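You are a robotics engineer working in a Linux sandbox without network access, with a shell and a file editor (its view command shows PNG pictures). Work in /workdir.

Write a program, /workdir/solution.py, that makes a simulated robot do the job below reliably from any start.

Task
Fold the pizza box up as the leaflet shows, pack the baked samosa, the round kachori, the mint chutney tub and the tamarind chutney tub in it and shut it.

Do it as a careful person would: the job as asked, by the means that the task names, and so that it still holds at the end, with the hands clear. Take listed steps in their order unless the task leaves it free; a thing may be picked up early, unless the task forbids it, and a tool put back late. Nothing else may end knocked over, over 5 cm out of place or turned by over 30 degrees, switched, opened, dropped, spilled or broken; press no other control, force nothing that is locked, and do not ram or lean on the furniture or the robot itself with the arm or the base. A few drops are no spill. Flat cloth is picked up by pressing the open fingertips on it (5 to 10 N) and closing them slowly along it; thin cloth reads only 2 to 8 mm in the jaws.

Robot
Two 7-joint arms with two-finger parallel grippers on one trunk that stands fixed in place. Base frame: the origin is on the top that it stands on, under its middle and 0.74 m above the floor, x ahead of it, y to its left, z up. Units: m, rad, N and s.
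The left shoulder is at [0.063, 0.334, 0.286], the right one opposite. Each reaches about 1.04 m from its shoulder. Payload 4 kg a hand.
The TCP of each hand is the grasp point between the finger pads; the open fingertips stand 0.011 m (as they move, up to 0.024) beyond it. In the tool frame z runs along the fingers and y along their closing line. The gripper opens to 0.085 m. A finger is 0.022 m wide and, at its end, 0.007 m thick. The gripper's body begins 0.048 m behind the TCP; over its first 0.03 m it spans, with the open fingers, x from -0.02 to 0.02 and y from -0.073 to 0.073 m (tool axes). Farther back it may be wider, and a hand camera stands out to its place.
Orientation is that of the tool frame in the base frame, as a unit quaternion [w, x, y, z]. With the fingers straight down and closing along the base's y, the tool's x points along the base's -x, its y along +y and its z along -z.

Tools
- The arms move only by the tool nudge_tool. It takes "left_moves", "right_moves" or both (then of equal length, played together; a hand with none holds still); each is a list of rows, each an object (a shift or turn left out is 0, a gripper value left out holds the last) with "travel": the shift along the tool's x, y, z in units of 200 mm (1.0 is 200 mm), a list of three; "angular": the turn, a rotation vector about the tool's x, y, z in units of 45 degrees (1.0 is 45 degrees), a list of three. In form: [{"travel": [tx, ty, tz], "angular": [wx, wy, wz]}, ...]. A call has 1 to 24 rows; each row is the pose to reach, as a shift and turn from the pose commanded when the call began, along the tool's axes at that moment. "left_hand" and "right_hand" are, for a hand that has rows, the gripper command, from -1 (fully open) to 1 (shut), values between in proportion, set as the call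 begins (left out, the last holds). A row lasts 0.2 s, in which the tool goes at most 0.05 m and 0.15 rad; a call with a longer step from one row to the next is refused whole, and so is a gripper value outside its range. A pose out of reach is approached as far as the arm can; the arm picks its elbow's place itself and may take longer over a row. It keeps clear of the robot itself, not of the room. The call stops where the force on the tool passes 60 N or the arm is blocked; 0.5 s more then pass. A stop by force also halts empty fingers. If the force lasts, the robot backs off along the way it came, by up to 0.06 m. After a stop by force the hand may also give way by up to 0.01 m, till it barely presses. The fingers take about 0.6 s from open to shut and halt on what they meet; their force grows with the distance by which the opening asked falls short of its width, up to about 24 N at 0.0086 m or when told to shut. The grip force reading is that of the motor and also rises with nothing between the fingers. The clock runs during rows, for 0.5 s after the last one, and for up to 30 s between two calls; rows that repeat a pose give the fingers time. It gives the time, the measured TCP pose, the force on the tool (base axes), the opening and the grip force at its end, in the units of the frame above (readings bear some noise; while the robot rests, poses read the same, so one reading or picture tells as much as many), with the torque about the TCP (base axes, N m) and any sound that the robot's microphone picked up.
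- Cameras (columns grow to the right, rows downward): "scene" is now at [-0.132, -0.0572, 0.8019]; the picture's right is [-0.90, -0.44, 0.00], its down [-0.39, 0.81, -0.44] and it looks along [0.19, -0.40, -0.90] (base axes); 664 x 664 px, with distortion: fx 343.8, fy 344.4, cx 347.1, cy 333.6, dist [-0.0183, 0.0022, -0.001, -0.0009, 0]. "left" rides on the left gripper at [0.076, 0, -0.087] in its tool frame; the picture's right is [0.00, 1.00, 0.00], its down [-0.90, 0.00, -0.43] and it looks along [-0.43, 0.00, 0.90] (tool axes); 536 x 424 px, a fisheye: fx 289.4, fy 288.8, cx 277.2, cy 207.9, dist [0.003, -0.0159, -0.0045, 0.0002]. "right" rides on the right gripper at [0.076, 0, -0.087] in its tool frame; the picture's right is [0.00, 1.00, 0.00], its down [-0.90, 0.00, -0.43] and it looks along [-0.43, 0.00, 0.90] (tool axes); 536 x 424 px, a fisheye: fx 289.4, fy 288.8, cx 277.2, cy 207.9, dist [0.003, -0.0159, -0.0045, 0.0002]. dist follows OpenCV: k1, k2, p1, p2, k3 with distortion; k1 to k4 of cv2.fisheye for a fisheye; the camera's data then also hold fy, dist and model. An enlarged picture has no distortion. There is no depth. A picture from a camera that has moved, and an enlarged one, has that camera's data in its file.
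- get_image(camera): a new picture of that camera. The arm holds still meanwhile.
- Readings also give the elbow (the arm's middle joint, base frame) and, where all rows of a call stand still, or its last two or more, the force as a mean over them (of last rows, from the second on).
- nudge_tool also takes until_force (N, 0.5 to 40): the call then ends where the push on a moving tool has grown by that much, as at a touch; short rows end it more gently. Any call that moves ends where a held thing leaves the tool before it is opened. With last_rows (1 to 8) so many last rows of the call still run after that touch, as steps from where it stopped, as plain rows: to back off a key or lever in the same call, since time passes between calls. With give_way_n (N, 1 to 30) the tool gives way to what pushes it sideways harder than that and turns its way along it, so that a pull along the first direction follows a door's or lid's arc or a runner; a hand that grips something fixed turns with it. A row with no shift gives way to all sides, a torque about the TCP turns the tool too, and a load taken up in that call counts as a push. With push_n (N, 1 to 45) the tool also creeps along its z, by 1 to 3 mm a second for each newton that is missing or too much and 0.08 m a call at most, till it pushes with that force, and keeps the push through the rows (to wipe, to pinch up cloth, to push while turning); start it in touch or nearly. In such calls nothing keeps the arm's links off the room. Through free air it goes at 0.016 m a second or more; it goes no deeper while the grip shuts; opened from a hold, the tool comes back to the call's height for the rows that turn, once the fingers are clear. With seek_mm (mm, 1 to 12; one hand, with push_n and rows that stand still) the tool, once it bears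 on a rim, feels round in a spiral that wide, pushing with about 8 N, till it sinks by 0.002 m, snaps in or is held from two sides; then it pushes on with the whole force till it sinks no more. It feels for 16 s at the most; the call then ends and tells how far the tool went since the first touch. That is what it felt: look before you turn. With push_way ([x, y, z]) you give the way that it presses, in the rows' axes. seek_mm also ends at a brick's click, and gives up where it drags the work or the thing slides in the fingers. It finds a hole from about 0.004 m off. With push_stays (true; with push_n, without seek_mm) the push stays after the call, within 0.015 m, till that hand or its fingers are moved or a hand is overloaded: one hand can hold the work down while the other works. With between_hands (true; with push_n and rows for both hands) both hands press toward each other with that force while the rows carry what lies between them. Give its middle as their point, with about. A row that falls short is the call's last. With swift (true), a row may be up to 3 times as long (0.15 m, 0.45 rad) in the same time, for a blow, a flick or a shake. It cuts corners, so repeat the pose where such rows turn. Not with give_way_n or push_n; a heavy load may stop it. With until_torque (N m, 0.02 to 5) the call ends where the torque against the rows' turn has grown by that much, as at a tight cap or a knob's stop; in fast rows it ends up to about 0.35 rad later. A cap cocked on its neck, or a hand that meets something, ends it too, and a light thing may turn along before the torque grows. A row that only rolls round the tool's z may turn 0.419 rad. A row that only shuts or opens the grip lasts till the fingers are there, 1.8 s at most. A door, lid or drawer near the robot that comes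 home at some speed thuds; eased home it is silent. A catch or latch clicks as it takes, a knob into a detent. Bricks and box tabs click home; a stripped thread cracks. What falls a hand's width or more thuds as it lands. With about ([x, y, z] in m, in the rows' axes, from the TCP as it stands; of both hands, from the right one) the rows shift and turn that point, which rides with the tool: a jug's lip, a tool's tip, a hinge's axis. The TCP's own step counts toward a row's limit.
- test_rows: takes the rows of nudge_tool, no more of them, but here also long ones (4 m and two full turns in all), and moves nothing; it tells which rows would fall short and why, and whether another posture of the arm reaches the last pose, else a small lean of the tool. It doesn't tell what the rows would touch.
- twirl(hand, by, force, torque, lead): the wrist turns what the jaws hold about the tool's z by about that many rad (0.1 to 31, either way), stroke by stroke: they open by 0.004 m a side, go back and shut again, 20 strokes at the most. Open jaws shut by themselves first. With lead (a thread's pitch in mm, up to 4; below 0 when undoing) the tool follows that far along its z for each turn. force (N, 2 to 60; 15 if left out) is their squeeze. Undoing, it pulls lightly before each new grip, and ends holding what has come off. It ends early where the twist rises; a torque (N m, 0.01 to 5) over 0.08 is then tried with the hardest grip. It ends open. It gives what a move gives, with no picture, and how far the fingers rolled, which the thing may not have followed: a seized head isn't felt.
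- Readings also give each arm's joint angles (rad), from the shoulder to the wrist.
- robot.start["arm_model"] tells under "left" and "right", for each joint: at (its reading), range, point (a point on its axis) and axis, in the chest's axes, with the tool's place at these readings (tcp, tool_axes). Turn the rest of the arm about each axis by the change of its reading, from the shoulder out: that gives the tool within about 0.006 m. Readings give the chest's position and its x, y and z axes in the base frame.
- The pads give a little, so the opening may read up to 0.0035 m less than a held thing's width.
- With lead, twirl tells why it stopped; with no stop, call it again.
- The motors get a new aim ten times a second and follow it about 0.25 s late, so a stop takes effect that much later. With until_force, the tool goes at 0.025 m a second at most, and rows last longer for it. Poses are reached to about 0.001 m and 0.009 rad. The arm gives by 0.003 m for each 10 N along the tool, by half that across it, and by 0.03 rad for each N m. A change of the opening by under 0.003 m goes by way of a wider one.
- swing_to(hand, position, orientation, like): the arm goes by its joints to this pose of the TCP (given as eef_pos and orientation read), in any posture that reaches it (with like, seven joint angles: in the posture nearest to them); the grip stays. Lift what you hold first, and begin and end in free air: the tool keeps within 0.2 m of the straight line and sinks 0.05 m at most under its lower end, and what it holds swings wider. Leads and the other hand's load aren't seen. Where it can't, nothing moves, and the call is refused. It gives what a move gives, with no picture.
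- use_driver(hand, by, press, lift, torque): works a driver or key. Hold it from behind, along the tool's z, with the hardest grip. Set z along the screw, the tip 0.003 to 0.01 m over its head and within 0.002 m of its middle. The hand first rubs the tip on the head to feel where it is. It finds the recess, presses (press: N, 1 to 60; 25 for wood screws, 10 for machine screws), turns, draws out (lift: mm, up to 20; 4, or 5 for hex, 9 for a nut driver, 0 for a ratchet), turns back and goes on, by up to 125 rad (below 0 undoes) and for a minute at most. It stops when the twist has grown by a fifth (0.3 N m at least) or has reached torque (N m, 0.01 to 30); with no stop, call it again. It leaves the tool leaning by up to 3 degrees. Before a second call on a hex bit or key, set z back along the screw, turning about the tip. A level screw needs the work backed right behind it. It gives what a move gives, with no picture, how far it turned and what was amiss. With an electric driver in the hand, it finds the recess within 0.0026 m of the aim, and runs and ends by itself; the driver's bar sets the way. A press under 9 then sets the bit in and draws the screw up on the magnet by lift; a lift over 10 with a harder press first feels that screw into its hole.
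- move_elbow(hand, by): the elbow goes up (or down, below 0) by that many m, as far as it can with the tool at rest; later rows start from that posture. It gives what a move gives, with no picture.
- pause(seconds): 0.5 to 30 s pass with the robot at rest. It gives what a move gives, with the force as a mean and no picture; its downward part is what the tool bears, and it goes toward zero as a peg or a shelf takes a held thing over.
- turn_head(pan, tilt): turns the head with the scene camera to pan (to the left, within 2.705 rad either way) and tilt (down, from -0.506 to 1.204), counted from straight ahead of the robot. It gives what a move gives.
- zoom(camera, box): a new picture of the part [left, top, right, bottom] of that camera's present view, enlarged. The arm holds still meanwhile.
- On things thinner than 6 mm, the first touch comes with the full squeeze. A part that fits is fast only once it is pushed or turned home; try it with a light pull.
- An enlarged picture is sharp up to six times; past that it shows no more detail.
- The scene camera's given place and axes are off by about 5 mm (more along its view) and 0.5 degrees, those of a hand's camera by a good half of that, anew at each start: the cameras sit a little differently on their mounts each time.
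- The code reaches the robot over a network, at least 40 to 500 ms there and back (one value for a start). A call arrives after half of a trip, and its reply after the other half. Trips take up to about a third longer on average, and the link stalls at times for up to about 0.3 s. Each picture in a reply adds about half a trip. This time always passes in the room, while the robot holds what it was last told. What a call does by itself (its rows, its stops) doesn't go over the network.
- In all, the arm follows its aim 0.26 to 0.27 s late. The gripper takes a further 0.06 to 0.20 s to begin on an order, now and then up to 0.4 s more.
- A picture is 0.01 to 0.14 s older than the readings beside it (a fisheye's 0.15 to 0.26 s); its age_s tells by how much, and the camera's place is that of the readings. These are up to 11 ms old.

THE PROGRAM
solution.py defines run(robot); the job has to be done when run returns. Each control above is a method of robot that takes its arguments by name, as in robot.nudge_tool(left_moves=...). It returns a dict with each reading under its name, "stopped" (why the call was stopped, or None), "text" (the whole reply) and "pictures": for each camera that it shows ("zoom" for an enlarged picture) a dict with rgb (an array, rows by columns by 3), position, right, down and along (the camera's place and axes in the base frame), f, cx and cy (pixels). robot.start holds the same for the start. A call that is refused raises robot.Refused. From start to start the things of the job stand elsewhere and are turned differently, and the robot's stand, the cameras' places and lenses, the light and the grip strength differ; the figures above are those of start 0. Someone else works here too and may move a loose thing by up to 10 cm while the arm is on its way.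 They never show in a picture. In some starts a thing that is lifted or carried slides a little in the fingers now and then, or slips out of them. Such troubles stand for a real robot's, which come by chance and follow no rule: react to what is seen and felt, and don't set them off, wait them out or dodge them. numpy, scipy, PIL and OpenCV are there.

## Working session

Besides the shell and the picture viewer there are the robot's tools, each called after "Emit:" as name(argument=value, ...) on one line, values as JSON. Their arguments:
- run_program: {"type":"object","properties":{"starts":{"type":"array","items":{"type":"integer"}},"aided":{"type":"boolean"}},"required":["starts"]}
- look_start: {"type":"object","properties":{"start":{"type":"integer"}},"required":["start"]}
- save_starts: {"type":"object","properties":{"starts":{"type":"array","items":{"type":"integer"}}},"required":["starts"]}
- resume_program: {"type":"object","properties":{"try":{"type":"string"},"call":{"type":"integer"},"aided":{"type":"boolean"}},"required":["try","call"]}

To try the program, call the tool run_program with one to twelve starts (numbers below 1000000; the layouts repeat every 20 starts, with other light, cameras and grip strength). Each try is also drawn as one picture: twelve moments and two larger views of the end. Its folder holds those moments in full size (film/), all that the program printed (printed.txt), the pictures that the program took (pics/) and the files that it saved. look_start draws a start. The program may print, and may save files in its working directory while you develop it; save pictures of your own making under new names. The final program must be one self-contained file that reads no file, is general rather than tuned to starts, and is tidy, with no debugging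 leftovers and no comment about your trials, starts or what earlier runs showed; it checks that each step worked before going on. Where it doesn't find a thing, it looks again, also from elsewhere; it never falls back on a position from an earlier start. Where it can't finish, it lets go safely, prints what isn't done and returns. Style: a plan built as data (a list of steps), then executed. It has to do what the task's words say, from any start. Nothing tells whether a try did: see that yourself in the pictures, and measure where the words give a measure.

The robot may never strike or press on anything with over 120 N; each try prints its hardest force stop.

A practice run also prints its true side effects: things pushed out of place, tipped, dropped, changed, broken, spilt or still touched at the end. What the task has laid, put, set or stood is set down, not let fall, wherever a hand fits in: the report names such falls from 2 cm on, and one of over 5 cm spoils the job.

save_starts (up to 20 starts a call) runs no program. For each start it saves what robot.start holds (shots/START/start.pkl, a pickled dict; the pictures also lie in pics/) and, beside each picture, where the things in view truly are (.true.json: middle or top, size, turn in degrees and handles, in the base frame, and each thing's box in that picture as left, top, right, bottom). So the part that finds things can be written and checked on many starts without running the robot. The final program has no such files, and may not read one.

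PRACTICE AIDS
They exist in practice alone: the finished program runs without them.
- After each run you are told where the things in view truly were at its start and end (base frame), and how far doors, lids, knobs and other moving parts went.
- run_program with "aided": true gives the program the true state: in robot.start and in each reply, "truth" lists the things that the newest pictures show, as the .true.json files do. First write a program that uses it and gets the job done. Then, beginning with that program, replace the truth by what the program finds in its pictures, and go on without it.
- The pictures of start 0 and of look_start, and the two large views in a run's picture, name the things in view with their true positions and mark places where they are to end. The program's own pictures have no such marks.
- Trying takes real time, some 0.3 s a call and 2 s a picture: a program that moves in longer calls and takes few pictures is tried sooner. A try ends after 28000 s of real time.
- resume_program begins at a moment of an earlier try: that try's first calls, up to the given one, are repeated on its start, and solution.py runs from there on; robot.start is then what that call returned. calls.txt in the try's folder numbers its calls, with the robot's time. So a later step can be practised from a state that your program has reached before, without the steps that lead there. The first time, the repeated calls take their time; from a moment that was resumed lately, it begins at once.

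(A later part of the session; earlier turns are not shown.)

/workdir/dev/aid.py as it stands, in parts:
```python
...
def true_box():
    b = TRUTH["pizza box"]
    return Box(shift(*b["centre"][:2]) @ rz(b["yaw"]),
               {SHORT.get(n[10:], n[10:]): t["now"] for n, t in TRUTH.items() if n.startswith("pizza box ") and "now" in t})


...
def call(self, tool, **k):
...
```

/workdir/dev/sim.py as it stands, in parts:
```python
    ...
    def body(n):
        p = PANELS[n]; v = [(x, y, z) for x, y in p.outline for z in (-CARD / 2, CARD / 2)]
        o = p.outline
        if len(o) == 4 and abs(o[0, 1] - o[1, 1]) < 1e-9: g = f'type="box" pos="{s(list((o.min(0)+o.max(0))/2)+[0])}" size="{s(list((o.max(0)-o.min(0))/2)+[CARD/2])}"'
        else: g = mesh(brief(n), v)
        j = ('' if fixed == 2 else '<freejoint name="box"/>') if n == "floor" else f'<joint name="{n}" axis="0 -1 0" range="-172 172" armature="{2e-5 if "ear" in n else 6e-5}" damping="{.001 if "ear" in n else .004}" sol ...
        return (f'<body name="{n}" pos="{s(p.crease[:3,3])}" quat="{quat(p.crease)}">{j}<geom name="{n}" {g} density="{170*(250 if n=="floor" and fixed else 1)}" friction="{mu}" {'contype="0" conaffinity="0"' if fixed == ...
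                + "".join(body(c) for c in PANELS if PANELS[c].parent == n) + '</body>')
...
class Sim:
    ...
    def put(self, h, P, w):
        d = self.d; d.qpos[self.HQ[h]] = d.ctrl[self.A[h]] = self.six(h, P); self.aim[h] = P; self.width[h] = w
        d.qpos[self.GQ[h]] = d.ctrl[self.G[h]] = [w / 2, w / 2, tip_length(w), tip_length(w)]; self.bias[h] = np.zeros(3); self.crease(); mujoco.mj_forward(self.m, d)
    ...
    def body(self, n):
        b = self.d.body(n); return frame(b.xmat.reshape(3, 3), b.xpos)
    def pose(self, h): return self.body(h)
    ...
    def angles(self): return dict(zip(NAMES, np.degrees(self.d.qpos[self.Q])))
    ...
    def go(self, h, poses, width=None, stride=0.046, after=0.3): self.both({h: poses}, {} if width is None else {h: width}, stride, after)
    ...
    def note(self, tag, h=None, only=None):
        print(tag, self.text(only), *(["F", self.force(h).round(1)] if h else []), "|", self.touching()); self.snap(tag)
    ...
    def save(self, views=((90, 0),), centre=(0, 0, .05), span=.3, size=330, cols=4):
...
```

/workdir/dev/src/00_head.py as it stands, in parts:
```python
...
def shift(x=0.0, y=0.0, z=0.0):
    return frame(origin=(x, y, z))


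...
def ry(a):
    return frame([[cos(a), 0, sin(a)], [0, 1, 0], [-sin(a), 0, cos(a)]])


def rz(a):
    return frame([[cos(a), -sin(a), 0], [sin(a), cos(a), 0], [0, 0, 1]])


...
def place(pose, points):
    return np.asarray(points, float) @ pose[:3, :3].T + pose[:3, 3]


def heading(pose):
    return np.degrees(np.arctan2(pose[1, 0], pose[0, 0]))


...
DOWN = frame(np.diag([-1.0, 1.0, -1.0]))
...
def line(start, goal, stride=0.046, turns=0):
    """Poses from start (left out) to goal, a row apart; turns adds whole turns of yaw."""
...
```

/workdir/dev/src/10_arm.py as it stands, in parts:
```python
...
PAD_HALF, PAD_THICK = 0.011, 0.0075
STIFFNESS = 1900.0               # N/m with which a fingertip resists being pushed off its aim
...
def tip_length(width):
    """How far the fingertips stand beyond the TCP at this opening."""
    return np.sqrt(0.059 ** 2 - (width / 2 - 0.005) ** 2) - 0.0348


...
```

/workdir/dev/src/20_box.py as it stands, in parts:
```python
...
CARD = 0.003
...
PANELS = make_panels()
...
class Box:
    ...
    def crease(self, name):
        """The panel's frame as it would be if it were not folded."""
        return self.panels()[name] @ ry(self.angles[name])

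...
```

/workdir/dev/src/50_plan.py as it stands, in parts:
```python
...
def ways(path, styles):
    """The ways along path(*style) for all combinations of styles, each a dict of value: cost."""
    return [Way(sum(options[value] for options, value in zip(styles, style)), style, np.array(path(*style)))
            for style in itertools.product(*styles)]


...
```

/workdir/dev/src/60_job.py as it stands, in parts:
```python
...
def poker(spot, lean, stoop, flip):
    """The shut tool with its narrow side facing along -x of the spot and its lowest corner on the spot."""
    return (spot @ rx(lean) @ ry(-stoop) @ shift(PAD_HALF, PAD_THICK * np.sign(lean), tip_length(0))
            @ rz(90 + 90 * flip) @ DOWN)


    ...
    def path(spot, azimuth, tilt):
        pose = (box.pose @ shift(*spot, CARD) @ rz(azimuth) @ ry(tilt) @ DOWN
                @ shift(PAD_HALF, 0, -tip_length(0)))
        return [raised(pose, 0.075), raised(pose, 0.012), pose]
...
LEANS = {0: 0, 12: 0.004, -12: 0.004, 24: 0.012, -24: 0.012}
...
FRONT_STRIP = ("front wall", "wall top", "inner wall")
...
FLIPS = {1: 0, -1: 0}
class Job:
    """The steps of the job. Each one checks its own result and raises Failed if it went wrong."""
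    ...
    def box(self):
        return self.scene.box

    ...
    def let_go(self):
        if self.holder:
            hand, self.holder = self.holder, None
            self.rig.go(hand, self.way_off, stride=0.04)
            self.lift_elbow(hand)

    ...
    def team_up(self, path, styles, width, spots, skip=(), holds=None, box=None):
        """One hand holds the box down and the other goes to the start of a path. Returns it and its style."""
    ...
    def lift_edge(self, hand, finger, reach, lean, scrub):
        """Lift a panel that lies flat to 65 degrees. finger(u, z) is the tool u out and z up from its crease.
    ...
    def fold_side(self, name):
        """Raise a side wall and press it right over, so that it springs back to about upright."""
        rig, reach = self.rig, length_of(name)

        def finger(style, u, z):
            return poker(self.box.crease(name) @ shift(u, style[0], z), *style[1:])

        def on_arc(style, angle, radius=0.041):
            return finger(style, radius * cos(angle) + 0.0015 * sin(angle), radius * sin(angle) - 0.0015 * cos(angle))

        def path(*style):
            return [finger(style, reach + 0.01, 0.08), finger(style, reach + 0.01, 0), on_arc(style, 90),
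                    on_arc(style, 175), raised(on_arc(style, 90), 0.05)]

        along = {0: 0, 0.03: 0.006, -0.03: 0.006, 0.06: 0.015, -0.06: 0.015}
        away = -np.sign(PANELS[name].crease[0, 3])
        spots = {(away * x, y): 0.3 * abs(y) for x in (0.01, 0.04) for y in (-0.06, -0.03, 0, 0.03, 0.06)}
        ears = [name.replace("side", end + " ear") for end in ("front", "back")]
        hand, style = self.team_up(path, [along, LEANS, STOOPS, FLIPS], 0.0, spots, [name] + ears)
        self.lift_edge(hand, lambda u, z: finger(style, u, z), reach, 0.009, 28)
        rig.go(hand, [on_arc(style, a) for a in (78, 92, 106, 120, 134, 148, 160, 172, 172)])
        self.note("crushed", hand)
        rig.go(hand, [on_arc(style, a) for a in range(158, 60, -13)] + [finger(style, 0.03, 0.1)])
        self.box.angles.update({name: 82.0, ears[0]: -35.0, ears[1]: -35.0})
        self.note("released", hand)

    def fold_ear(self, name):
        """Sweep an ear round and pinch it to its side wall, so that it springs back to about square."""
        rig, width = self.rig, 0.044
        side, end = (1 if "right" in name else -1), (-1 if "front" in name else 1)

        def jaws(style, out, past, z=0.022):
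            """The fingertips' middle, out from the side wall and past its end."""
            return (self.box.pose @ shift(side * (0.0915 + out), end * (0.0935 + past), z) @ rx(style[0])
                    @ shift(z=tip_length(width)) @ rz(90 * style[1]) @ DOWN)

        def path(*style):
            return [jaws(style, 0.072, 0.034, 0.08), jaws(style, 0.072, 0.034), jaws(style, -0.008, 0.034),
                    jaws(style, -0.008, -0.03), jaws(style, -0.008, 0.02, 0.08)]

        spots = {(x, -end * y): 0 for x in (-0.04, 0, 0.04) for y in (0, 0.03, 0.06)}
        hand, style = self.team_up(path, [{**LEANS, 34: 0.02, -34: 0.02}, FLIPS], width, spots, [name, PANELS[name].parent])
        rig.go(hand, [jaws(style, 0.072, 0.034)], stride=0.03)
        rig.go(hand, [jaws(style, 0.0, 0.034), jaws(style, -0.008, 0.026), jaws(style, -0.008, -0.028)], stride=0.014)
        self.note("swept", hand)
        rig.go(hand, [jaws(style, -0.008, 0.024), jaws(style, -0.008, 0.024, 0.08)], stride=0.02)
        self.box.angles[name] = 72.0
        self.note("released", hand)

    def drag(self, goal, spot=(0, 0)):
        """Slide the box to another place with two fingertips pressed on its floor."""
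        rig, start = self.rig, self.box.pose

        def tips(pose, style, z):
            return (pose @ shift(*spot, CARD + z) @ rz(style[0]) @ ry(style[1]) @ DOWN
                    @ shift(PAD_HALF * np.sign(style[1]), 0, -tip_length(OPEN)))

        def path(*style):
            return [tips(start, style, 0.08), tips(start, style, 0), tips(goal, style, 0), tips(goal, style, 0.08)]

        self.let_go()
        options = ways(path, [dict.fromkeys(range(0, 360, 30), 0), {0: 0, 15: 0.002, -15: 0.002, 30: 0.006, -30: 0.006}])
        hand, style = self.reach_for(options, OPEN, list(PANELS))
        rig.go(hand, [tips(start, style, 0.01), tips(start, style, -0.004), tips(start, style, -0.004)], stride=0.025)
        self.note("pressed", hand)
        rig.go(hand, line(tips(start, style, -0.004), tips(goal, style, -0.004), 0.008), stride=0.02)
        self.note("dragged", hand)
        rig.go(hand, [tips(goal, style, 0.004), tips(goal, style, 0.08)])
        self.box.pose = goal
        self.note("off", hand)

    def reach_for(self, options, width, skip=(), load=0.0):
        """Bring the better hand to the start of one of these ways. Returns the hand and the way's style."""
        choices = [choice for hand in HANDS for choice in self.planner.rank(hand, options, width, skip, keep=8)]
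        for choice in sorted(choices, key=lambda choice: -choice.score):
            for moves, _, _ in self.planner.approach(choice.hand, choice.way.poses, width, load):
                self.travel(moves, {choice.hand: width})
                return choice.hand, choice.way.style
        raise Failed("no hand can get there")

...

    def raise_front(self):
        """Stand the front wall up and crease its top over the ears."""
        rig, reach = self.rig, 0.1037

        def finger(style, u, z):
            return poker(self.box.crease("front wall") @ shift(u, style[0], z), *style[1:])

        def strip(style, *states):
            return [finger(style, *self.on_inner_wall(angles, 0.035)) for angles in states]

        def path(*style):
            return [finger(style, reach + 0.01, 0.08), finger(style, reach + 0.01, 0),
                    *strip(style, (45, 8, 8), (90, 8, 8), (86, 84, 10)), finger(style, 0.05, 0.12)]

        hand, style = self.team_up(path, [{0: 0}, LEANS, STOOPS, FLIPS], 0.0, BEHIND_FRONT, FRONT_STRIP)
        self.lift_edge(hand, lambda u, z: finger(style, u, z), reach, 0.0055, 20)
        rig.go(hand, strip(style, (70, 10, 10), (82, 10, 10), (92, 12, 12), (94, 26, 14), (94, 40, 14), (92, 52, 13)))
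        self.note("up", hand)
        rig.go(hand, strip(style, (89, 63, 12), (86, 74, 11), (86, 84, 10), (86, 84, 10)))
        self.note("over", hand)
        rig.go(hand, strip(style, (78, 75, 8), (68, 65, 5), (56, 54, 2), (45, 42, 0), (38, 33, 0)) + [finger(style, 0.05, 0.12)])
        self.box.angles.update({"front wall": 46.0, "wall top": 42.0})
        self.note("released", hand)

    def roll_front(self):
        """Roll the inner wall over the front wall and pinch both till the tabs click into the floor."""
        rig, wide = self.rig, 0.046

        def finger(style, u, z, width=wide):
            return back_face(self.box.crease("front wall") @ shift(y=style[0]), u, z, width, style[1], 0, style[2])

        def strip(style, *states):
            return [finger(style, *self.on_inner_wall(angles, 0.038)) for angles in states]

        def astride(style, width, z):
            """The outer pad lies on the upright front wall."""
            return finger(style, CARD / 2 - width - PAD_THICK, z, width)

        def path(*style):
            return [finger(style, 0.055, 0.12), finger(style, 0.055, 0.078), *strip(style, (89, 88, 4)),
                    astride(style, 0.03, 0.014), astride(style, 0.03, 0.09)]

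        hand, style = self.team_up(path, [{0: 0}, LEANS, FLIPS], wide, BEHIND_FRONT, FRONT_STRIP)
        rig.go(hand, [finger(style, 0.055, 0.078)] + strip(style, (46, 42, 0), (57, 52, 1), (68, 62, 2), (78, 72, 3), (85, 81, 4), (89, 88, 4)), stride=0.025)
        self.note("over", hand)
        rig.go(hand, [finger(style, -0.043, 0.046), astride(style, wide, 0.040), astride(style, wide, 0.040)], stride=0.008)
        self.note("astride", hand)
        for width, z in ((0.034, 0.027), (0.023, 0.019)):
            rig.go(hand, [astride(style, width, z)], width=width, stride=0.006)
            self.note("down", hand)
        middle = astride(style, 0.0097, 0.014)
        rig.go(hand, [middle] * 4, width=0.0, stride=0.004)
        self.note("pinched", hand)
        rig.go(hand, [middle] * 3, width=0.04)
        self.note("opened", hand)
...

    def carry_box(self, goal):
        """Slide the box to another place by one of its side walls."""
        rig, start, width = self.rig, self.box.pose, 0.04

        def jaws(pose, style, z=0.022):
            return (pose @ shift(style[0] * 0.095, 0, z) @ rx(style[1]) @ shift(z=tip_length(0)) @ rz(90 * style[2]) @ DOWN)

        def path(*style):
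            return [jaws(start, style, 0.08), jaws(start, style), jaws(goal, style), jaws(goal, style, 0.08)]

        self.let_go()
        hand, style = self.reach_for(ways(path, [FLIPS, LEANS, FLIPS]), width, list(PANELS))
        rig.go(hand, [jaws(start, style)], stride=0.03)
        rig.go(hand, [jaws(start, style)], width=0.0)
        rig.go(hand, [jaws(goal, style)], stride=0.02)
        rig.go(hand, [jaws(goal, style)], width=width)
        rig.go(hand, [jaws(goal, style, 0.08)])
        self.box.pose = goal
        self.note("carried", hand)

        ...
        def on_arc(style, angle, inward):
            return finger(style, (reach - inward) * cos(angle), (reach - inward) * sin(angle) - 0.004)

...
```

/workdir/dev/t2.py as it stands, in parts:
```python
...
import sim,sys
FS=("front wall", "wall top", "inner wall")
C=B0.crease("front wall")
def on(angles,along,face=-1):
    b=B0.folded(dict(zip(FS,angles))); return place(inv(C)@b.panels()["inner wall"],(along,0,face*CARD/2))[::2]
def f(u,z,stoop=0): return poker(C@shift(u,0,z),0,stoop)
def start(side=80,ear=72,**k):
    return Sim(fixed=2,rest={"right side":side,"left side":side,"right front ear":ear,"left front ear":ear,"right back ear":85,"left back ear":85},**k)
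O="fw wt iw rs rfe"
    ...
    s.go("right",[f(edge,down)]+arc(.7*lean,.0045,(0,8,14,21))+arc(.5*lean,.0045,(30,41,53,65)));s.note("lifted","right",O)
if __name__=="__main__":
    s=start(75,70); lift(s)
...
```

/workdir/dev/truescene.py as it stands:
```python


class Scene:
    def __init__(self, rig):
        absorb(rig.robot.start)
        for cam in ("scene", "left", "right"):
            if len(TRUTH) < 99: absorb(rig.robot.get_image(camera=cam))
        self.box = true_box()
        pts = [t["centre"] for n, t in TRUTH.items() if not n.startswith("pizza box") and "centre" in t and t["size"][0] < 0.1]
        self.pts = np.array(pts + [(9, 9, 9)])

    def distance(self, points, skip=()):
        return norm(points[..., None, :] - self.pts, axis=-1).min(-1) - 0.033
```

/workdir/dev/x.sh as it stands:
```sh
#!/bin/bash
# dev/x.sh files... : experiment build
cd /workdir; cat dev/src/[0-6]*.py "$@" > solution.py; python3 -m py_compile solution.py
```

```bash
cd /workdir/dev; cat > cma.py <<'EOF'
import numpy as np, time
from multiprocessing import Pool
def cma(f, x0, sd, seconds, lam=20, seed=0, every=10):
    rng=np.random.default_rng(seed); x0=np.array(x0,float); sd=np.ones(len(x0))*sd; n=len(x0); m=np.zeros(n); sig=1.; mu=lam//2
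    w=np.log(mu+.5)-np.log(np.arange(1,mu+1)); w/=w.sum(); me=1/(w**2).sum()
    cc=(4+me/n)/(n+4+2*me/n); cs=(me+2)/(n+me+5); c1=2/((n+1.3)**2+me); cm=min(1-c1,2*(me-2+1/me)/((n+2)**2+me)); ds=1+cs
    pc=np.zeros(n); ps=np.zeros(n); C=np.eye(n); t0=time.time(); g=0
    with Pool(2) as P:
        while time.time()-t0<seconds:
            D,B=np.linalg.eigh(C); D=np.sqrt(np.maximum(D,1e-9)); z=rng.normal(size=(lam,n)); y=z*D@B.T
            v=np.array(P.starmap(f,[(x0+sd*(m+sig*yi),g) for yi in y])); i=np.argsort(v)[:mu]; yw=w@y[i]; m=m+sig*yw
            ps=(1-cs)*ps+np.sqrt(cs*(2-cs)*me)*(B@(w@z[i])); pc=(1-cc)*pc+np.sqrt(cc*(2-cc)*me)*yw
            C=(1-c1-cm)*C+c1*np.outer(pc,pc)+cm*(y[i].T*w)@y[i]; sig*=np.exp(cs/ds*(np.linalg.norm(ps)/np.sqrt(n)-1)); sig=max(sig,.3); g+=1
            if g%every==0: print(g,"best %.1f med %.1f sig %.2f"%(v.min(),np.median(v),sig),flush=True)
    return x0+sd*m
EOF
cat > t7.py <<'EOF'
from t2 import *
import sys,pickle
from cma import cma
X0=np.array([(97,10),(88,28),(72,44),(50,58),(20,72),(-15,74),(-40,66),(-55,56),(-57,42),(-50,28),(-38,18),(-25,15),(-22,15)],float)
def run(x,seed,show=False,side=None,mu=None):
    r=np.random.default_rng(seed); sd=side or r.uniform(79,85)
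    s=start(sd,x[-1]+r.uniform(-3,3),mu=mu or r.uniform(.5,.8),pad_mu=r.uniform(.65,.9),err=.001,seed=seed,My=r.uniform(.17,.23))
    edge=.1062;down=-.003
    s.put("right",f(edge+.001,0),0); s.go("right",[f(edge-.004,down),f(edge-.006,.001)],after=.05)
    P=x[:-1].reshape(-1,2)/1000; off=r.normal(0,.001,2)
    if show:
        for p in P: s.go("right",[f(*p+off)],after=.05,stride=.03); s.note(np.round(p*1000),"right",O)
    else: s.go("right",[f(*p+off) for p in P],stride=.03)
    a=s.angles; tip=place(s.body("inner wall"),(.0485,0,0))
    c=0 if s.locked else 10+min(norm(tip[1:]-(-.0898,.004))*300,15)+abs(a["wall top"]-90)*.2+abs(a["front wall"]-90)*.2+max(a["right front ear"]-93,0)*.3
    return c+max(s.fmax-12,0)*.3,s
def cost(x,g): return np.mean([run(x,g*10+k)[0] for k in range(4)])+max(x[-1]-92,0)+max(66-x[-1],0)
if __name__=="__main__":
    x=cma(cost,np.r_[X0.ravel(),75],5,float(sys.argv[1]),lam=24)
    pickle.dump(x,open("/tmp/x7.pkl","wb")); print(x.round(0).tolist())
    for side in (76,79,82,85,88): print(side,[(int(s.locked),int(s.fmax)) for c,s in (run(x,1000+k,side=side) for k in range(12))])
    c,s=run(x,5,True,82,.65); s.save(centre=(0,-.10,.05),span=.18,cols=5,size=280)
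EOF
OMP_NUM_THREADS=1 python3 t7.py 480 | cut -c1-220
```

```text
10 best 57.9 med 59.4 sig 0.84
20 best 57.4 med 58.9 sig 0.63
30 best 56.9 med 58.9 sig 0.69
40 best 56.5 med 58.0 sig 0.68
50 best 56.7 med 59.0 sig 0.83
60 best 56.2 med 57.3 sig 0.74
[97.0, 27.0, 76.0, 56.0, 74.0, 48.0, 32.0, 57.0, 39.0, 64.0, -9.0, 71.0, -53.0, 85.0, -46.0, 49.0, -85.0, 38.0, -65.0, 33.0, -36.0, 8.0, -10.0, 6.0, -2.0, 12.0, 80.0]
76 [(0, 10), (0, 11), (0, 8), (0, 10), (0, 12), (0, 10), (0, 8), (0, 9), (0, 9), (0, 13), (0, 13), (0, 11)]
79 [(0, 10), (0, 11), (0, 8), (0, 10), (0, 12), (0, 10), (0, 8), (0, 9), (0, 9), (0, 13), (0, 13), (0, 11)]
82 [(0, 10), (0, 11), (0, 8), (0, 10), (0, 12), (0, 10), (0, 8), (0, 9), (0, 9), (0, 13), (0, 13), (0, 11)]
85 [(0, 10), (0, 11), (0, 8), (0, 10), (0, 12), (0, 10), (0, 8), (0, 9), (0, 9), (0, 13), (0, 13), (0, 11)]
88 [(0, 10), (0, 11), (0, 8), (0, 10), (0, 12), (0, 10), (0, 8), (0, 9), (0, 9), (0, 13), (0, 13), (0, 11)]
[97. 27.] fw=7 wt=7 iw=7 rs=82 rfe=82 F [ 0.1 -7.   0.8] | rightppad/iw:3 rightmpad/iw:3
[76. 56.] fw=15 wt=21 iw=19 rs=82 rfe=82 F [ 0.2 -7.2  2.9] | rightppad/iw:3 rightmpad/iw:3
[74. 48.] fw=5 wt=38 iw=20 rs=82 rfe=82 F [-1.1 -6.9  4. ] | rightppad/iw:3 rightmpad/iw:3
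[32. 57.] wt=28 rs=82 rfe=82 F [0. 0. 0.] | 
[39. 64.] wt=28 rs=82 rfe=82 F [0. 0. 0.] | 
[-9. 71.] wt=28 rs=82 rfe=82 F [0. 0. 0.] | 
[-53.  85.] wt=28 rs=82 rfe=82 F [0. 0. 0.] | 
[-46.  49.] wt=28 rs=82 rfe=82 F [0. 0. 0.] | 
[-85.  38.] wt=28 rs=82 rfe=82 F [0. 0. 0.] | 
[-65.  33.] wt=28 rs=82 rfe=82 F [0. 0. 0.] | 
[-36.   8.] wt=28 rs=82 rfe=82 F [0. 0. 0.] | 
[-10.   6.] wt=28 rs=82 rfe=82 F [0. 0. 0.] | 
[-2. 12.] wt=28 rs=82 rfe=82 F [0. 0. 0.] | 
```

```bash
cd /workdir/dev; cat > /tmp/q.py <<'EOF'
import sys; sys.path.insert(0,'/workdir/dev')
from t7 import *
for seed in (1,2):
    c,s=run(np.r_[X0.ravel(),75],seed,True,82,.65); print(c)
print([round(run(np.r_[X0.ravel(),75],k)[0]) for k in range(12)])
EOF
python3 /tmp/q.py | cut -c1-200
```

```text
[97. 10.] wt=6 iw=6 rs=82 rfe=75 F [  0.8 -19.5   2.5] | table/fw:1 rightppad/iw:10 rightmpad/iw:10
[88. 28.] wt=17 iw=18 rs=82 rfe=75 F [  0.9 -17.8   7.9] | table/fw:5 rightppad/iw:10 rightmpad/iw:9
[72. 44.] wt=20 iw=46 rs=82 rfe=75 F [ 0.4 -7.   5.3] | table/fw:2 rightppad/iw:4 rightmpad/iw:4
[50. 58.] iw=23 rs=82 rfe=75 F [0. 0. 0.] | 
[20. 72.] iw=23 rs=82 rfe=75 F [0. 0. 0.] | 
[-15.  74.] iw=23 rs=82 rfe=75 F [0. 0. 0.] | 
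[-40.  66.] iw=23 rs=82 rfe=75 F [0. 0. 0.] | 
[-55.  56.] iw=23 rs=82 rfe=75 F [0. 0. 0.] | 
[-57.  42.] iw=23 rs=82 rfe=75 F [0. 0. 0.] | 
[-50.  28.] iw=23 rs=82 rfe=75 F [0. 0. 0.] | 
[-38.  18.] iw=23 rs=82 rfe=75 F [0. 0. 0.] | 
[-25.  15.] iw=23 rs=82 rfe=75 F [0. 0. 0.] | 
[-22.  15.] iw=23 rs=82 rfe=75 F [0. 0. 0.] | 
63.48257430567239
[97. 10.] wt=6 iw=7 rs=82 rfe=74 F [  2.7 -21.3   2.7] | table/fw:1 rightppad/iw:11 rightmpad/iw:10
[88. 28.] wt=18 iw=19 rs=82 rfe=74 F [  1.7 -18.9   8.1] | table/fw:4 rightppad/iw:10 rightmpad/iw:10
[72. 44.] wt=20 iw=48 rs=82 rfe=74 F [ 1.4 -8.   5.9] | table/fw:2 rightppad/iw:4 rightmpad/iw:4
[50. 58.] iw=22 rs=82 rfe=74 F [0. 0. 0.] | 
[20. 72.] iw=22 rs=82 rfe=74 F [0. 0. 0.] | 
[-15.  74.] iw=22 rs=82 rfe=74 F [0. 0. 0.] | 
[-40.  66.] iw=22 rs=82 rfe=74 F [0. 0. 0.] | 
[-55.  56.] iw=22 rs=82 rfe=74 F [0. 0. 0.] | 
[-57.  42.] iw=22 rs=82 rfe=74 F [0. 0. 0.] | 
[-50.  28.] iw=22 rs=82 rfe=74 F [0. 0. 0.] | 
[-38.  18.] iw=22 rs=82 rfe=74 F [0. 0. 0.] | 
[-25.  15.] iw=22 rs=82 rfe=74 F [0. 0. 0.] | 
[-22.  15.] iw=22 rs=82 rfe=74 F [0. 0. 0.] | 
63.827355323954066
[60, 63, 62, 63, 61, 63, 63, 64, 61, 64, 61, 63]
```

```bash
cd /workdir/dev; sed -i 's/^X0=.*/X0=np.array([(97,13),(88,30),(75,42),(52,50),(25,62),(-8,68),(-35,66),(-55,56),(-57,42),(-50,28),(-38,18),(-27,15),(-24,15)],float)/; s/np.r_\[X0.ravel(),75\],5,/np.r_[X0.ravel(),75],[2]*6+[4]*20+[5],/' t7.py; python3 /tmp/q.py | cut -c1-200 | tail -15;  OMP_NUM_THREADS=1 python3 t7.py 420 | cut -c1-220
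```

```text
[97. 13.] wt=8 iw=8 rs=82 rfe=74 F [  2.7 -19.5   3.1] | table/fw:1 rightppad/iw:10 rightmpad/iw:10
[88. 30.] wt=19 iw=20 rs=82 rfe=74 F [  1.6 -16.4   7. ] | table/fw:3 rightppad/iw:9 rightmpad/iw:8
[75. 42.] wt=20 iw=44 rs=82 rfe=74 F [ 1.4 -9.2  7.3] | table/fw:3 rightppad/iw:5 rightmpad/iw:5
[52. 50.] iw=25 rs=82 rfe=74 F [0. 0. 0.] | 
[25. 62.] iw=25 rs=82 rfe=74 F [0. 0. 0.] | 
[-8. 68.] iw=25 rs=82 rfe=74 F [0. 0. 0.] | 
[-35.  66.] iw=25 rs=82 rfe=74 F [0. 0. 0.] | 
[-55.  56.] iw=25 rs=82 rfe=74 F [0. 0. 0.] | 
[-57.  42.] iw=25 rs=82 rfe=74 F [0. 0. 0.] | 
[-50.  28.] iw=25 rs=82 rfe=74 F [0. 0. 0.] | 
[-38.  18.] iw=25 rs=82 rfe=74 F [0. 0. 0.] | 
[-27.  15.] iw=25 rs=82 rfe=74 F [0. 0. 0.] | 
[-24.  15.] iw=25 rs=82 rfe=74 F [0. 0. 0.] | 
63.30773935771816
[59, 63, 62, 62, 61, 62, 63, 63, 61, 63, 61, 62]
10 best 57.4 med 58.3 sig 1.15
20 best 57.7 med 58.2 sig 1.03
30 best 56.9 med 57.8 sig 0.93
40 best 56.5 med 57.4 sig 0.96
50 best 57.0 med 57.7 sig 0.69
60 best 53.8 med 57.0 sig 0.90
[100.0, 14.0, 78.0, 53.0, 75.0, 50.0, 43.0, 52.0, 9.0, 46.0, -4.0, 65.0, -33.0, 47.0, -66.0, 49.0, -61.0, 42.0, -41.0, 22.0, -39.0, 2.0, -18.0, 8.0, -25.0, 6.0, 75.0]
76 [(0, 11), (0, 14), (0, 10), (0, 11), (0, 12), (0, 13), (0, 9), (0, 10), (0, 12), (0, 13), (0, 15), (0, 11)]
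79 [(0, 11), (0, 14), (0, 10), (0, 11), (0, 12), (0, 13), (0, 9), (0, 10), (0, 12), (0, 13), (0, 15), (0, 11)]
82 [(0, 11), (0, 14), (0, 10), (0, 11), (0, 12), (0, 13), (0, 9), (0, 10), (0, 12), (0, 13), (0, 15), (0, 11)]
85 [(0, 11), (0, 14), (0, 10), (0, 11), (0, 12), (0, 13), (0, 9), (0, 10), (0, 12), (0, 13), (0, 15), (0, 11)]
88 [(0, 11), (0, 14), (0, 10), (0, 11), (0, 12), (0, 13), (0, 9), (0, 10), (0, 12), (0, 13), (0, 15), (0, 11)]
[100.  14.] fw=4 wt=4 iw=3 rs=82 rfe=77 F [ 0.1 -8.3  0.5] | rightppad/iw:4 rightmpad/iw:4
[78. 53.] fw=12 wt=21 iw=19 rs=82 rfe=77 F [ 0.2 -7.8  3.2] | rightppad/iw:4 rightmpad/iw:4
[75. 50.] fw=8 wt=33 iw=20 rs=82 rfe=77 F [-1.1 -7.1  3.8] | rightppad/iw:3 rightmpad/iw:3
[43. 52.] wt=76 iw=21 rs=82 rfe=77 F [-0.  -3.7  4.3] | rightppad/iw:2 rightmpad/iw:2
[ 9. 46.] fw=6 wt=106 iw=20 rs=82 rfe=77 F [ 0.7 -2.5  3. ] | rightppad/iw:2 rightmpad/iw:1
[-4. 65.] wt=48 rs=82 rfe=77 F [0. 0. 0.] | 
[-33.  47.] wt=49 rs=82 rfe=77 F [0. 0. 0.] | 
[-66.  49.] wt=49 rs=82 rfe=77 F [0. 0. 0.] | 
[-61.  42.] wt=49 rs=82 rfe=77 F [0. 0. 0.] | 
[-41.  22.] wt=49 rs=82 rfe=77 F [0. 0. 0.] | 
[-39.   2.] wt=49 rs=82 rfe=77 F [0. 0. 0.] | 
[-18.   8.] wt=49 rs=82 rfe=77 F [0. 0. 0.] | 
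[-25.   6.] wt=49 rs=82 rfe=77 F [0. 0. 0.] | 
```

```bash
cd /workdir/dev; sed -i 's/^X0=.*/X0=np.array([(99,13),(91,28),(77,39),(52,44),(25,56),(-8,64),(-35,63),(-55,56),(-57,42),(-50,28),(-38,18),(-27,15),(-24,15)],float)/' t7.py; python3 /tmp/q.py | cut -c1-200 | tail -15
```

```text
[99. 13.] wt=7 iw=7 rs=82 rfe=74 F [  2.7 -15.5   1.9] | rightppad/iw:8 rightmpad/iw:8
[91. 28.] wt=18 iw=18 rs=82 rfe=74 F [  1.6 -15.1   5.3] | table/fw:1 rightppad/iw:8 rightmpad/iw:7
[77. 39.] wt=19 iw=40 rs=82 rfe=74 F [  1.4 -12.   10. ] | table/fw:6 rightppad/iw:7 rightmpad/iw:7
[52. 44.] wt=17 iw=74 rs=82 rfe=74 F [ 1.2 -4.9  7.7] | table/fw:4 rightppad/iw:4 rightmpad/iw:4
[25. 56.] iw=35 rs=82 rfe=74 F [0. 0. 0.] | 
[-8. 64.] iw=35 rs=82 rfe=74 F [0. 0. 0.] | 
[-35.  63.] iw=35 rs=82 rfe=74 F [0. 0. 0.] | 
[-55.  56.] iw=35 rs=82 rfe=74 F [0. 0. 0.] | 
[-57.  42.] iw=35 rs=82 rfe=74 F [0. 0. 0.] | 
[-50.  28.] iw=35 rs=82 rfe=74 F [0. 0. 0.] | 
[-38.  18.] iw=35 rs=82 rfe=74 F [0. 0. 0.] | 
[-27.  15.] iw=35 rs=82 rfe=74 F [0. 0. 0.] | 
[-24.  15.] iw=35 rs=82 rfe=74 F [0. 0. 0.] | 
62.492799622070734
[61, 63, 62, 63, 62, 63, 62, 63, 64, 63, 62, 62]
```

```bash
cd /workdir/dev; sed -i 's/^X0=.*/X0=np.array([(99,14),(90,32),(74,47),(50,54),(22,64),(-8,70),(-35,67),(-55,56),(-57,42),(-50,28),(-38,18),(-27,15),(-24,15)],float)/; s/f(edge-.006,.001)/f(edge-.005,.001)/' t7.py; python3 /tmp/q.py | cut -c1-200 | tail -15
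```

```text
[99. 14.] wt=7 iw=7 rs=82 rfe=74 F [  2.7 -15.1   2. ] | rightppad/iw:8 rightmpad/iw:7
[90. 32.] wt=20 iw=20 rs=82 rfe=74 F [  1.6 -12.6   4.2] | rightppad/iw:6 rightmpad/iw:6
[74. 47.] wt=34 iw=30 rs=82 rfe=74 F [ 1.4 -7.3  4.3] | rightppad/iw:4 rightmpad/iw:3
[50. 54.] wt=16 iw=12 rs=82 rfe=74 F [0. 0. 0.] | 
[22. 64.] wt=16 iw=11 rs=82 rfe=74 F [0. 0. 0.] | 
[-8. 70.] wt=16 iw=11 rs=82 rfe=74 F [0. 0. 0.] | 
[-35.  67.] wt=15 iw=11 rs=82 rfe=74 F [0. 0. 0.] | 
[-55.  56.] wt=15 iw=11 rs=82 rfe=74 F [0. 0. 0.] | 
[-57.  42.] wt=15 iw=11 rs=82 rfe=74 F [0. 0. 0.] | 
[-50.  28.] wt=15 iw=11 rs=82 rfe=74 F [0. 0. 0.] | 
[-38.  18.] wt=15 iw=11 rs=82 rfe=74 F [0. 0. 0.] | 
[-27.  15.] wt=15 iw=11 rs=82 rfe=74 F [0. 0. 0.] | 
[-24.  15.] wt=15 iw=11 rs=82 rfe=74 F [0. 0. 0.] | 
59.2889770858674
[58, 58, 59, 59, 58, 58, 59, 59, 58, 59, 58, 58]
```

```bash
cd /workdir/dev; cat > t8.py <<'EOF'
from t2 import *
import sys,pickle
from cma import cma
P=[on(a,.037) for a in ((75,10,10),(92,14,14),(93,32,16),(84,55,18),(80,75,18),(84,88,20))]+[on(a,.037)-(.022,0) for a in ((88,90,35),(89,90,55),(90,90,75),(90,90,90),(90,90,97))]
X0=np.array(P)*1000
def run(x,seed,show=False,side=None,mu=None):
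    r=np.random.default_rng(seed); sd=side or r.uniform(82,88)
    s=start(sd,x[-1]+r.uniform(-4,4),mu=mu or r.uniform(.55,.8),pad_mu=r.uniform(.65,.9),err=.001,seed=seed,My=r.uniform(.17,.23),now={"front wall":50,"wall top":8,"inner wall":8})
    s.put("right",f(*on((49,8,8),.04)),0)
    P=x[:-1].reshape(-1,2)/1000; off=r.normal(0,.001,2)
    if show:
        for p in P: s.go("right",[f(*p+off)],after=.05,stride=.03); s.note(np.round(p*1000),"right",O)
    else: s.go("right",[f(*p+off) for p in P],stride=.03)
    a=s.angles; tip=place(s.body("inner wall"),(.0485,0,0))
    c=0 if s.locked else 10+min(norm(tip[1:]-(-.0898,.004))*300,15)+abs(a["wall top"]-90)*.2+abs(a["front wall"]-90)*.2+max(a["right front ear"]-93,0)*.3
    return c+max(s.fmax-12,0)*.3,s
def cost(x,g): return np.mean([run(x,g*10+k)[0] for k in range(4)])+max(x[-1]-92,0)+max(66-x[-1],0)
if __name__=="__main__":
    x=np.r_[X0.ravel(),80]
    if len(sys.argv)>1: x=cma(cost,x,3.5,float(sys.argv[1]),lam=24); pickle.dump(x,open("/tmp/x8.pkl","wb"))
    print(x.round(0).tolist())
    for side in (79,82,85,88): print(side,[(int(s.locked),int(s.fmax)) for c,s in (run(x,1000+k,side=side) for k in range(12))])
    c,s=run(x,5,True,85,.7); s.save(centre=(0,-.10,.05),span=.18,cols=5,size=280)
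EOF
python3 t8.py | cut -c1-220
```

```text
[12.0, 93.0, -21.0, 90.0, -34.0, 81.0, -33.0, 71.0, -34.0, 59.0, -38.0, 45.0, -59.0, 32.0, -51.0, 22.0, -40.0, 16.0, -30.0, 14.0, -26.0, 14.0, 80.0]
79 [(0, 36), (0, 16), (1, 36), (1, 19), (0, 22), (0, 76), (0, 44), (0, 49), (0, 44), (1, 41), (1, 66), (1, 51)]
82 [(1, 27), (0, 16), (0, 15), (0, 17), (0, 19), (1, 39), (1, 32), (1, 35), (0, 27), (1, 16), (1, 38), (1, 26)]
85 [(1, 29), (0, 16), (0, 17), (0, 18), (0, 20), (1, 31), (1, 27), (1, 40), (0, 24), (0, 15), (1, 34), (1, 21)]
88 [(0, 19), (0, 17), (0, 17), (0, 19), (0, 20), (1, 31), (0, 20), (1, 32), (0, 21), (0, 16), (0, 20), (0, 20)]
[12. 93.] fw=69 wt=13 iw=11 rs=84 rfe=87 F [ 0.3 -2.7  1.7] | rightppad/iw:1 rightmpad/iw:1
[-21.  90.] fw=90 wt=14 iw=11 rs=84 rfe=91 F [ 0.  -3.7 -0.7] | fw/rfe:3 fw/lfe:3 rightppad/iw:2 rightmpad/iw:2
[-34.  81.] fw=91 wt=26 iw=18 rs=84 rfe=95 F [ 0.1 -4.6  2. ] | fw/rfe:5 fw/lfe:5 rightppad/iw:2 rightmpad/iw:2
[-33.  71.] fw=87 wt=42 iw=19 rs=84 rfe=90 F [-0.9  0.5  6.6] | rightppad/iw:3 rightmpad/iw:3
[-34.  59.] fw=82 wt=64 iw=19 rs=84 rfe=89 F [-0.2  0.4  5.4] | rightppad/iw:3 rightmpad/iw:3
[-38.  45.] fw=83 wt=75 iw=23 rs=85 rfe=90 F [ 2.1  0.2 15.7] | iw/rfe:6 iw/lfe:6 rightppad/iw:8 rightmpad/iw:8
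[-59.  32.] fw=90 wt=96 iw=20 rs=89 rfe=90 F [ 0.3 -2.1  8.2] | fw/rfe:1 fw/lfe:3 rightppad/iw:3 rightmpad/iw:3
[-51.  22.] fw=90 wt=103 iw=33 rs=89 rfe=90 F [0.  0.7 8.6] | fw/rfe:6 fw/lfe:7 wt/rfe:6 wt/lfe:6 rightppad/iw:3 rightmpad/iw:3
[-40.  16.] fw=90 wt=104 iw=51 rs=89 rfe=90 F [-0.1  3.5  7.5] | fw/rfe:2 fw/lfe:2 wt/rfe:6 wt/lfe:6 rightppad/iw:3 rightmpad/iw:3
[-30.  14.] fw=89 wt=104 iw=66 rs=90 rfe=90 F [-0.2 10.4  7.6] | floor/iw:4 fw/rfe:5 fw/lfe:5 wt/rfe:4 wt/lfe:4 rightppad/iw:6 rightmpad/iw:6
[-26.  14.] fw=89 wt=103 iw=70 rs=90 rfe=90 F [ 0.4 16.1  4.7] | floor/iw:8 fw/rfe:2 fw/lfe:2 iw/rfe:4 iw/lfe:4 rightppad/iw:8 rightmpad/iw:8
```

```bash
cd /workdir; python3 - <<'EOF'
import re
s=open('dev/src/60_job.py').read()
s=s.replace('''        rig.go(hand, [on_arc(style, a) for a in (78, 92, 106, 120, 134, 148, 160, 172, 172)])
        self.note("crushed", hand)
''','''        rig.go(hand, [on_arc(style, a) for a in (78, 92, 106, 120, 134)]
               + [finger(style, -0.044, 0.022), finger(style, -0.054, 0.014), finger(style, -0.056, 0.002)])
        self.note("pressed", hand)
        for _ in range(4):
            force = rig.force(hand)
            if force[2] > 46:
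                break
            rig.go(hand, [shift(*np.clip((force - (0, 0, 50)) / STIFFNESS, -0.008, 0.008)) @ rig.aim[hand]], stride=0.004)
            self.note("crushed", hand, (rig.pose(hand) - finger(style, -0.056, 0))[:3, 3])
        if "left" in name:
            rig.call("pause", seconds=10)
            self.note("held", hand)
        rig.go(hand, [finger(style, -0.054, 0.004), finger(style, -0.05, 0.016)], stride=0.015)
''').replace("[on_arc(style, a) for a in range(158, 60, -13)]","[on_arc(style, a) for a in range(145, 60, -13)]")
s=s.replace('''        self.note("swept", hand)
''','''        rig.go(hand, [jaws(style, -0.007, -0.028)] * 2, width=0.017)
        self.note("swept", hand)
        rig.go(hand, [jaws(style, -0.008, -0.028)] * 2, width=width)
''').replace("self.box.angles[name] = 72.0","self.box.angles[name] = 84.0")
a=s.index("    def drag(");b=s.index("    def reach_for(")
s=s[:a]+'''    def drag(self, goal, spot=(0, 0)):
        """Slide the box to another place with shut fingers pressed on its floor."""
        rig, start = self.rig, self.box.pose

        def tips(pose, style, z):
            return (pose @ shift(*spot, CARD + z) @ rz(style[0]) @ ry(style[1]) @ DOWN
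                    @ shift(PAD_HALF * np.sign(style[1]), 0, -tip_length(0)))

        def path(*style):
            return [tips(start, style, 0.08), tips(start, style, 0), tips(goal, style, 0), tips(goal, style, 0.08)]

        self.let_go()
        options = ways(path, [dict.fromkeys(range(0, 360, 30), 0), {0: 0, 15: 0.002, -15: 0.002, 30: 0.006, -30: 0.006}])
        hand, style = self.reach_for(options, 0.0, list(PANELS))
        rig.go(hand, [tips(start, style, 0.01), tips(start, style, -0.005), tips(start, style, -0.005)], stride=0.025)
        self.note("pressed", hand)
        rig.go(hand, line(tips(start, style, -0.005), tips(goal, style, -0.005), 0.012), stride=0.02)
        self.note("dragged", hand)
        rig.go(hand, [tips(goal, style, 0.004), tips(goal, style, 0.08)])
        self.box.pose = goal
        self.note("off", hand)

'''+s[b:]
a=s.index("    def raise_front(");b=s.index("    def carry_box(")
s=s[:a]+'''    def roll_front(self):
        """Stand the front wall up and roll the inner wall down over the ears."""
        rig, reach = self.rig, 0.1067

        def finger(style, u, z):
            return poker(self.box.crease("front wall") @ shift(u, style[0], z), *style[1:])

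        def path(*style):
            return [finger(style, *p) for p in ((reach + 0.01, 0.08), (reach + 0.01, 0), (0.06, 0.07), (-0.021, 0.09), (-0.059, 0.032), (-0.028, 0.014), (-0.04, 0.1))]

        spots = {(x, y): 0.04 * abs(x) for x in (-0.04, 0, 0.04) for y in (0.025, 0.05)}
        hand, style = self.team_up(path, [{0: 0}, LEANS, {0: 0}, FLIPS], 0.0, spots, FRONT_STRIP)
        self.lift_edge(hand, lambda u, z: finger(style, u, z), reach, 0.0065, 20)
        for leg in ([(12, 90), (-19, 88)], [(-34, 81)], [(-33, 71), (-34, 59)], [(-38, 46)], [(-59, 33)], [(-51, 23)], [(-40, 16)], [(-31, 13)], [(-27, 13)], [(-23, 13)]):
            rig.go(hand, [finger(style, u / 1000, z / 1000) for u, z in leg], stride=0.012)
            self.note(str(leg[-1]), hand)
        rig.go(hand, [finger(style, -0.04, 0.015), finger(style, -0.05, 0.03)], stride=0.012)
        self.note("back", hand)
        rig.go(hand, [finger(style, -0.06, 0.07), finger(style, -0.04, 0.12)])
        self.box.angles.update(dict.fromkeys(FRONT_STRIP, 90.0))
        self.note("released", hand)

'''+s[b:]
open('dev/src/60_job.py','w').write(s)
EOF
cat > dev/e8.py <<'EOF'


def run(robot):
    job = Job(robot)
    def do(f, *a):
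        print("--", f.__name__, *[x for x in a if isinstance(x, str)])
        f(*a)
        job.scene.box = true_box()
    try:
        do(job.drag, shift(0.347, -0.237) @ rz(heading(job.box.pose)))
        for n in ("right side", "left side"):
            do(job.fold_side, n)
        do(job.carry_box, shift(0.344, -0.237))
        for n in ("right back ear", "left back ear", "left front ear", "right front ear"):
            do(job.fold_ear, n)
        do(job.roll_front)
    except Failed as e:
        print("FAILED", e)
    job.let_go()
    job.note("end", "right")
EOF
dev/x.sh dev/aid.py dev/truescene.py dev/e8.py; cd /tmp; python3 /workdir/dev/fake.py 3; cd /workdir/dev; (OMP_NUM_THREADS=1 nohup python3 t8.py 500 > /tmp/t8.txt 2>&1 &)
```

```text
start 3
-- drag
-- fold_side right side
  team ('right', (0, 0, 0, 1)) holder [-0.035 -0.008 -0.004] [-0.23  0.39  0.89] cpu 2.1
-- fold_side left side
  team ('left', (-0.03, 12, 0, 1)) holder [ 0.002  0.004 -0.002] [ 0.52 -0.3   0.8 ] cpu 6.6
-- carry_box
-- fold_ear right back ear
  team ('left', (0, 1)) holder [-0.045 -0.051 -0.006] [ 0.13 -0.22  0.97] cpu 1.8
-- fold_ear left back ear
  team ('left', (0, -1)) holder [-0.045 -0.051 -0.006] [ 0.13 -0.22  0.97] cpu 0.4
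-- fold_ear left front ear
  team ('right', (34, 1)) holder [-0.049 -0.005 -0.006] [0.22 0.13 0.97] cpu 2.1
-- fold_ear right front ear
  team ('right', (12, 1)) holder [-0.049 -0.005 -0.006] [0.22 0.13 0.97] cpu 0.1
-- roll_front
  team ('right', (0, 0, 0, 1)) holder [ 0.008  0.045 -0.004] [-0.39  0.23  0.89] cpu 1.0
time 238.79999999999754
```

Emit:
run_program(starts=[3], aided=true)

```text
start 3: the program ran to its end; ended at 88 s after 50 calls; force stops 0; side effects: none; picture: runs/028_start3/film.png
truly, at the start (base frame, m): pizza box middle [0.246, -0.214, 0.002], turned -4.0 degrees; baked samosa middle [0.037, 0.167, 0.013], turned -169.0 degrees; pizza box inside top [0.246, -0.212, 0.003], turned -4.0 degrees; round kachori middle [0.287, 0.276, 0.014], turned 102.0 degrees; mint chutney tub middle [0.167, 0.204, 0.016], turned -11.0 degrees; tamarind chutney tub middle [0.356, 0.193, 0.016], turned -114.0 degrees; pizza box right lid wing middle [0.369, 0.021, 0.002], turned to 0.0 degrees (shut 90.0, open 0.0); pizza box right back ear middle [0.371, -0.1, 0.002], turned to 0.0 degrees (shut 90.0, open 0.0); pizza box lid middle [0.262, 0.025, 0.002], turned to 0.0 degrees (shut 90.0, open 0.0); pizza box back wall middle [0.254, -0.092, 0.002], turned to -0.0 degrees (shut 90.0, open 0.0); pizza box lid flap middle [0.27, 0.137, 0.002], turned to 0.0 degrees (shut 90.0, open 0.0); pizza box right side middle [0.363, -0.222, 0.002], turned to 0.0 degrees (shut 90.0, open 0.0); pizza box left lid wing middle [0.156, 0.036, 0.002], turned to 0.0 degrees (shut 90.0, open 0.0); pizza box left back ear middle [0.137, -0.084, 0.002], turned to 0.0 degrees (shut 90.0, open 0.0); pink cone lid middle [0.295, 0.425, 0.01], turned 90.0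 degrees; brown cone lid middle [0.295, 0.515, 0.01], turned 90.0 degrees
truly, at the end (base frame, m): pizza box middle [0.308, -0.233, 0.002], turned 0.0 degrees; baked samosa middle [0.037, 0.167, 0.013], turned -169.0 degrees; pizza box inside top [0.308, -0.231, 0.003], turned 0.0 degrees; round kachori middle [0.287, 0.276, 0.014], turned 102.0 degrees; mint chutney tub middle [0.167, 0.204, 0.016], turned -11.0 degrees; tamarind chutney tub middle [0.356, 0.193, 0.016], turned -114.0 degrees; pizza box right side middle [0.4, -0.233, 0.027], turned to 88.6 degrees (shut 90.0, open 0.0); pizza box left side middle [0.191, -0.234, 0.002], turned to 1.2 degrees (shut 90.0, open 0.0); pizza box left back ear middle [0.19, -0.112, 0.002], turned to 0.2 degrees (shut 90.0, open 0.0); pizza box front wall middle [0.309, -0.355, 0.002], turned to 0.1 degrees (shut 90.0, open 0.0); pizza box right front ear middle [0.42, -0.348, 0.027], turned to -40.2 degrees (shut 90.0, open 0.0); pizza box back wall middle [0.307, -0.111, 0.002], turned to 0.1 degrees (shut 90.0, open 0.0); pizza box wall top middle [0.309, -0.384, 0.002], turned to 0.0 degrees (shut 90.0, open 0.0); pizza box right back ear middle [0.418, -0.117, 0.027], turned to -40.2 degrees (shut 90.0, open 0.0); pizza box left front ear middle [0.192, -0.356, 0.002], turned to 0.0 degrees (shut 90.0, open 0.0); pizza box inner wall middle [0.309, -0.413, 0.002], turned to 0.0 degrees (shut 90.0, open 0.0)
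truly, parts that move: pizza box right lid wing turns from 90 (shut) to 0 (open) degrees: 0 at the start, 0 to 0.1 on the way, 0.1 at the end; pizza box right back ear turns from 90 (shut) to 0 (open) degrees: 0 at the start, -78.8 to 0.3 on the way, -40.2 at the end; pizza box lid turns from 90 (shut) to 0 (open) degrees: 0 at the start, -0.2 to 0 on the way, -0.2 at the end; pizza box back wall turns from 90 (shut) to 0 (open) degrees: -0 at the start, -0 to 0.3 on the way, 0.1 at the end; pizza box lid flap turns from 90 (shut) to 0 (open) degrees: 0 at the start, 0 to 0 on the way, 0 at the end; pizza box right side turns from 90 (shut) to 0 (open) degrees: 0 at the start, 0 to 162.5 on the way, 88.6 at the end; pizza box left lid wing turns from 90 (shut) to 0 (open) degrees: 0 at the start, 0 to 0 on the way, 0 at the end; pizza box left back ear turns from 90 (shut) to 0 (open) degrees: 0 at the start, 0 to 0.3 on the way, 0.2 at the end
-- drag
17s pressed:  | off [ 0. -0.] 0.0 tilt 0 F [-0.1  2.8 11.7] H 0.2 w 0.0 
19s dragged:  | off [ 62.0373 -12.7034] 4.0 tilt 0 F [-4.2  2.8 11.1] H 0.1 w 0.0 
20s off:  | off [-40.3211   3.1951] 4.0 tilt 0 F [ 0.4 -0.3 -0.2] H 0.4 w 0.0 
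-- fold_side right side
  team ('right', (0, 0, 0, 1)) holder [-0.035 -0.008  0.008] [-0.24  0.43  0.87] cpu 1.1
35s caught: rs=3 | off [ 1. -2.] 0.0 tilt 0 F [13.6 -0.5 -1.3] H 43.3 w 0.0 0.0514 -0.005 
37s scrubbed: rs=10 | off [ 1. -2.] 0.0 tilt 0 F [ 0.4  0.1 -0.1] H 43.6 w 0.0 
40s lifted: rs=66 | off [ 1. -2.] 0.0 tilt 0 F [ 4.2 -1.5 -1.9] H 43.1 w 0.0 
42s pressed: rs=162 rfe=-75 rbe=-75 | off [ 1. -2.] 0.0 tilt 0 F [22.  -0.4 26.5] H 43.8 w 0.0 
43s crushed: rs=162 rfe=-79 rbe=-79 | off [ 1. -2.] 0.0 tilt 0 F [ 7.8 -2.  52.2] H 42.9 w 0.0 [ 0.0187 -0.0008  0.0127] 
47s released: rs=89 rfe=-40 rbe=-40 | off [ 1. -2.] 0.0 tilt 0 F [ 0.8 -0.9 -0.5] H 43.3 w 0.0 
-- fold_side left side
  team ('left', (-0.03, 12, 0, -1)) holder [0.01  0.007 0.011] [-0.01 -0.85  0.53] cpu 5.3
78s caught: rs=89 rfe=-40 rbe=-40 | off [0. 0.] 0.0 tilt 0 F [-9.2  2.4  7.3] H 46.3 w 0.0 0.0508 -0.0043 
80s scrubbed: rs=89 rfe=-40 rbe=-40 | off [0. 0.] 0.0 tilt 0 F [-0.4  3.4  8.7] H 45.9 w 0.0 
82s lifted: rs=89 rfe=-40 rbe=-40 | off [0. 0.] 0.0 tilt 0 F [-0.5 -0.1 -1.1] H 46.0 w 0.0 
FAILED its edge slipped off the finger
88s end: rs=89 rfe=-40 rbe=-40 | off [0. 0.] 0.0 tilt 0 F [-0.5  0.1  0.7] H -1.0 w 0.0
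```

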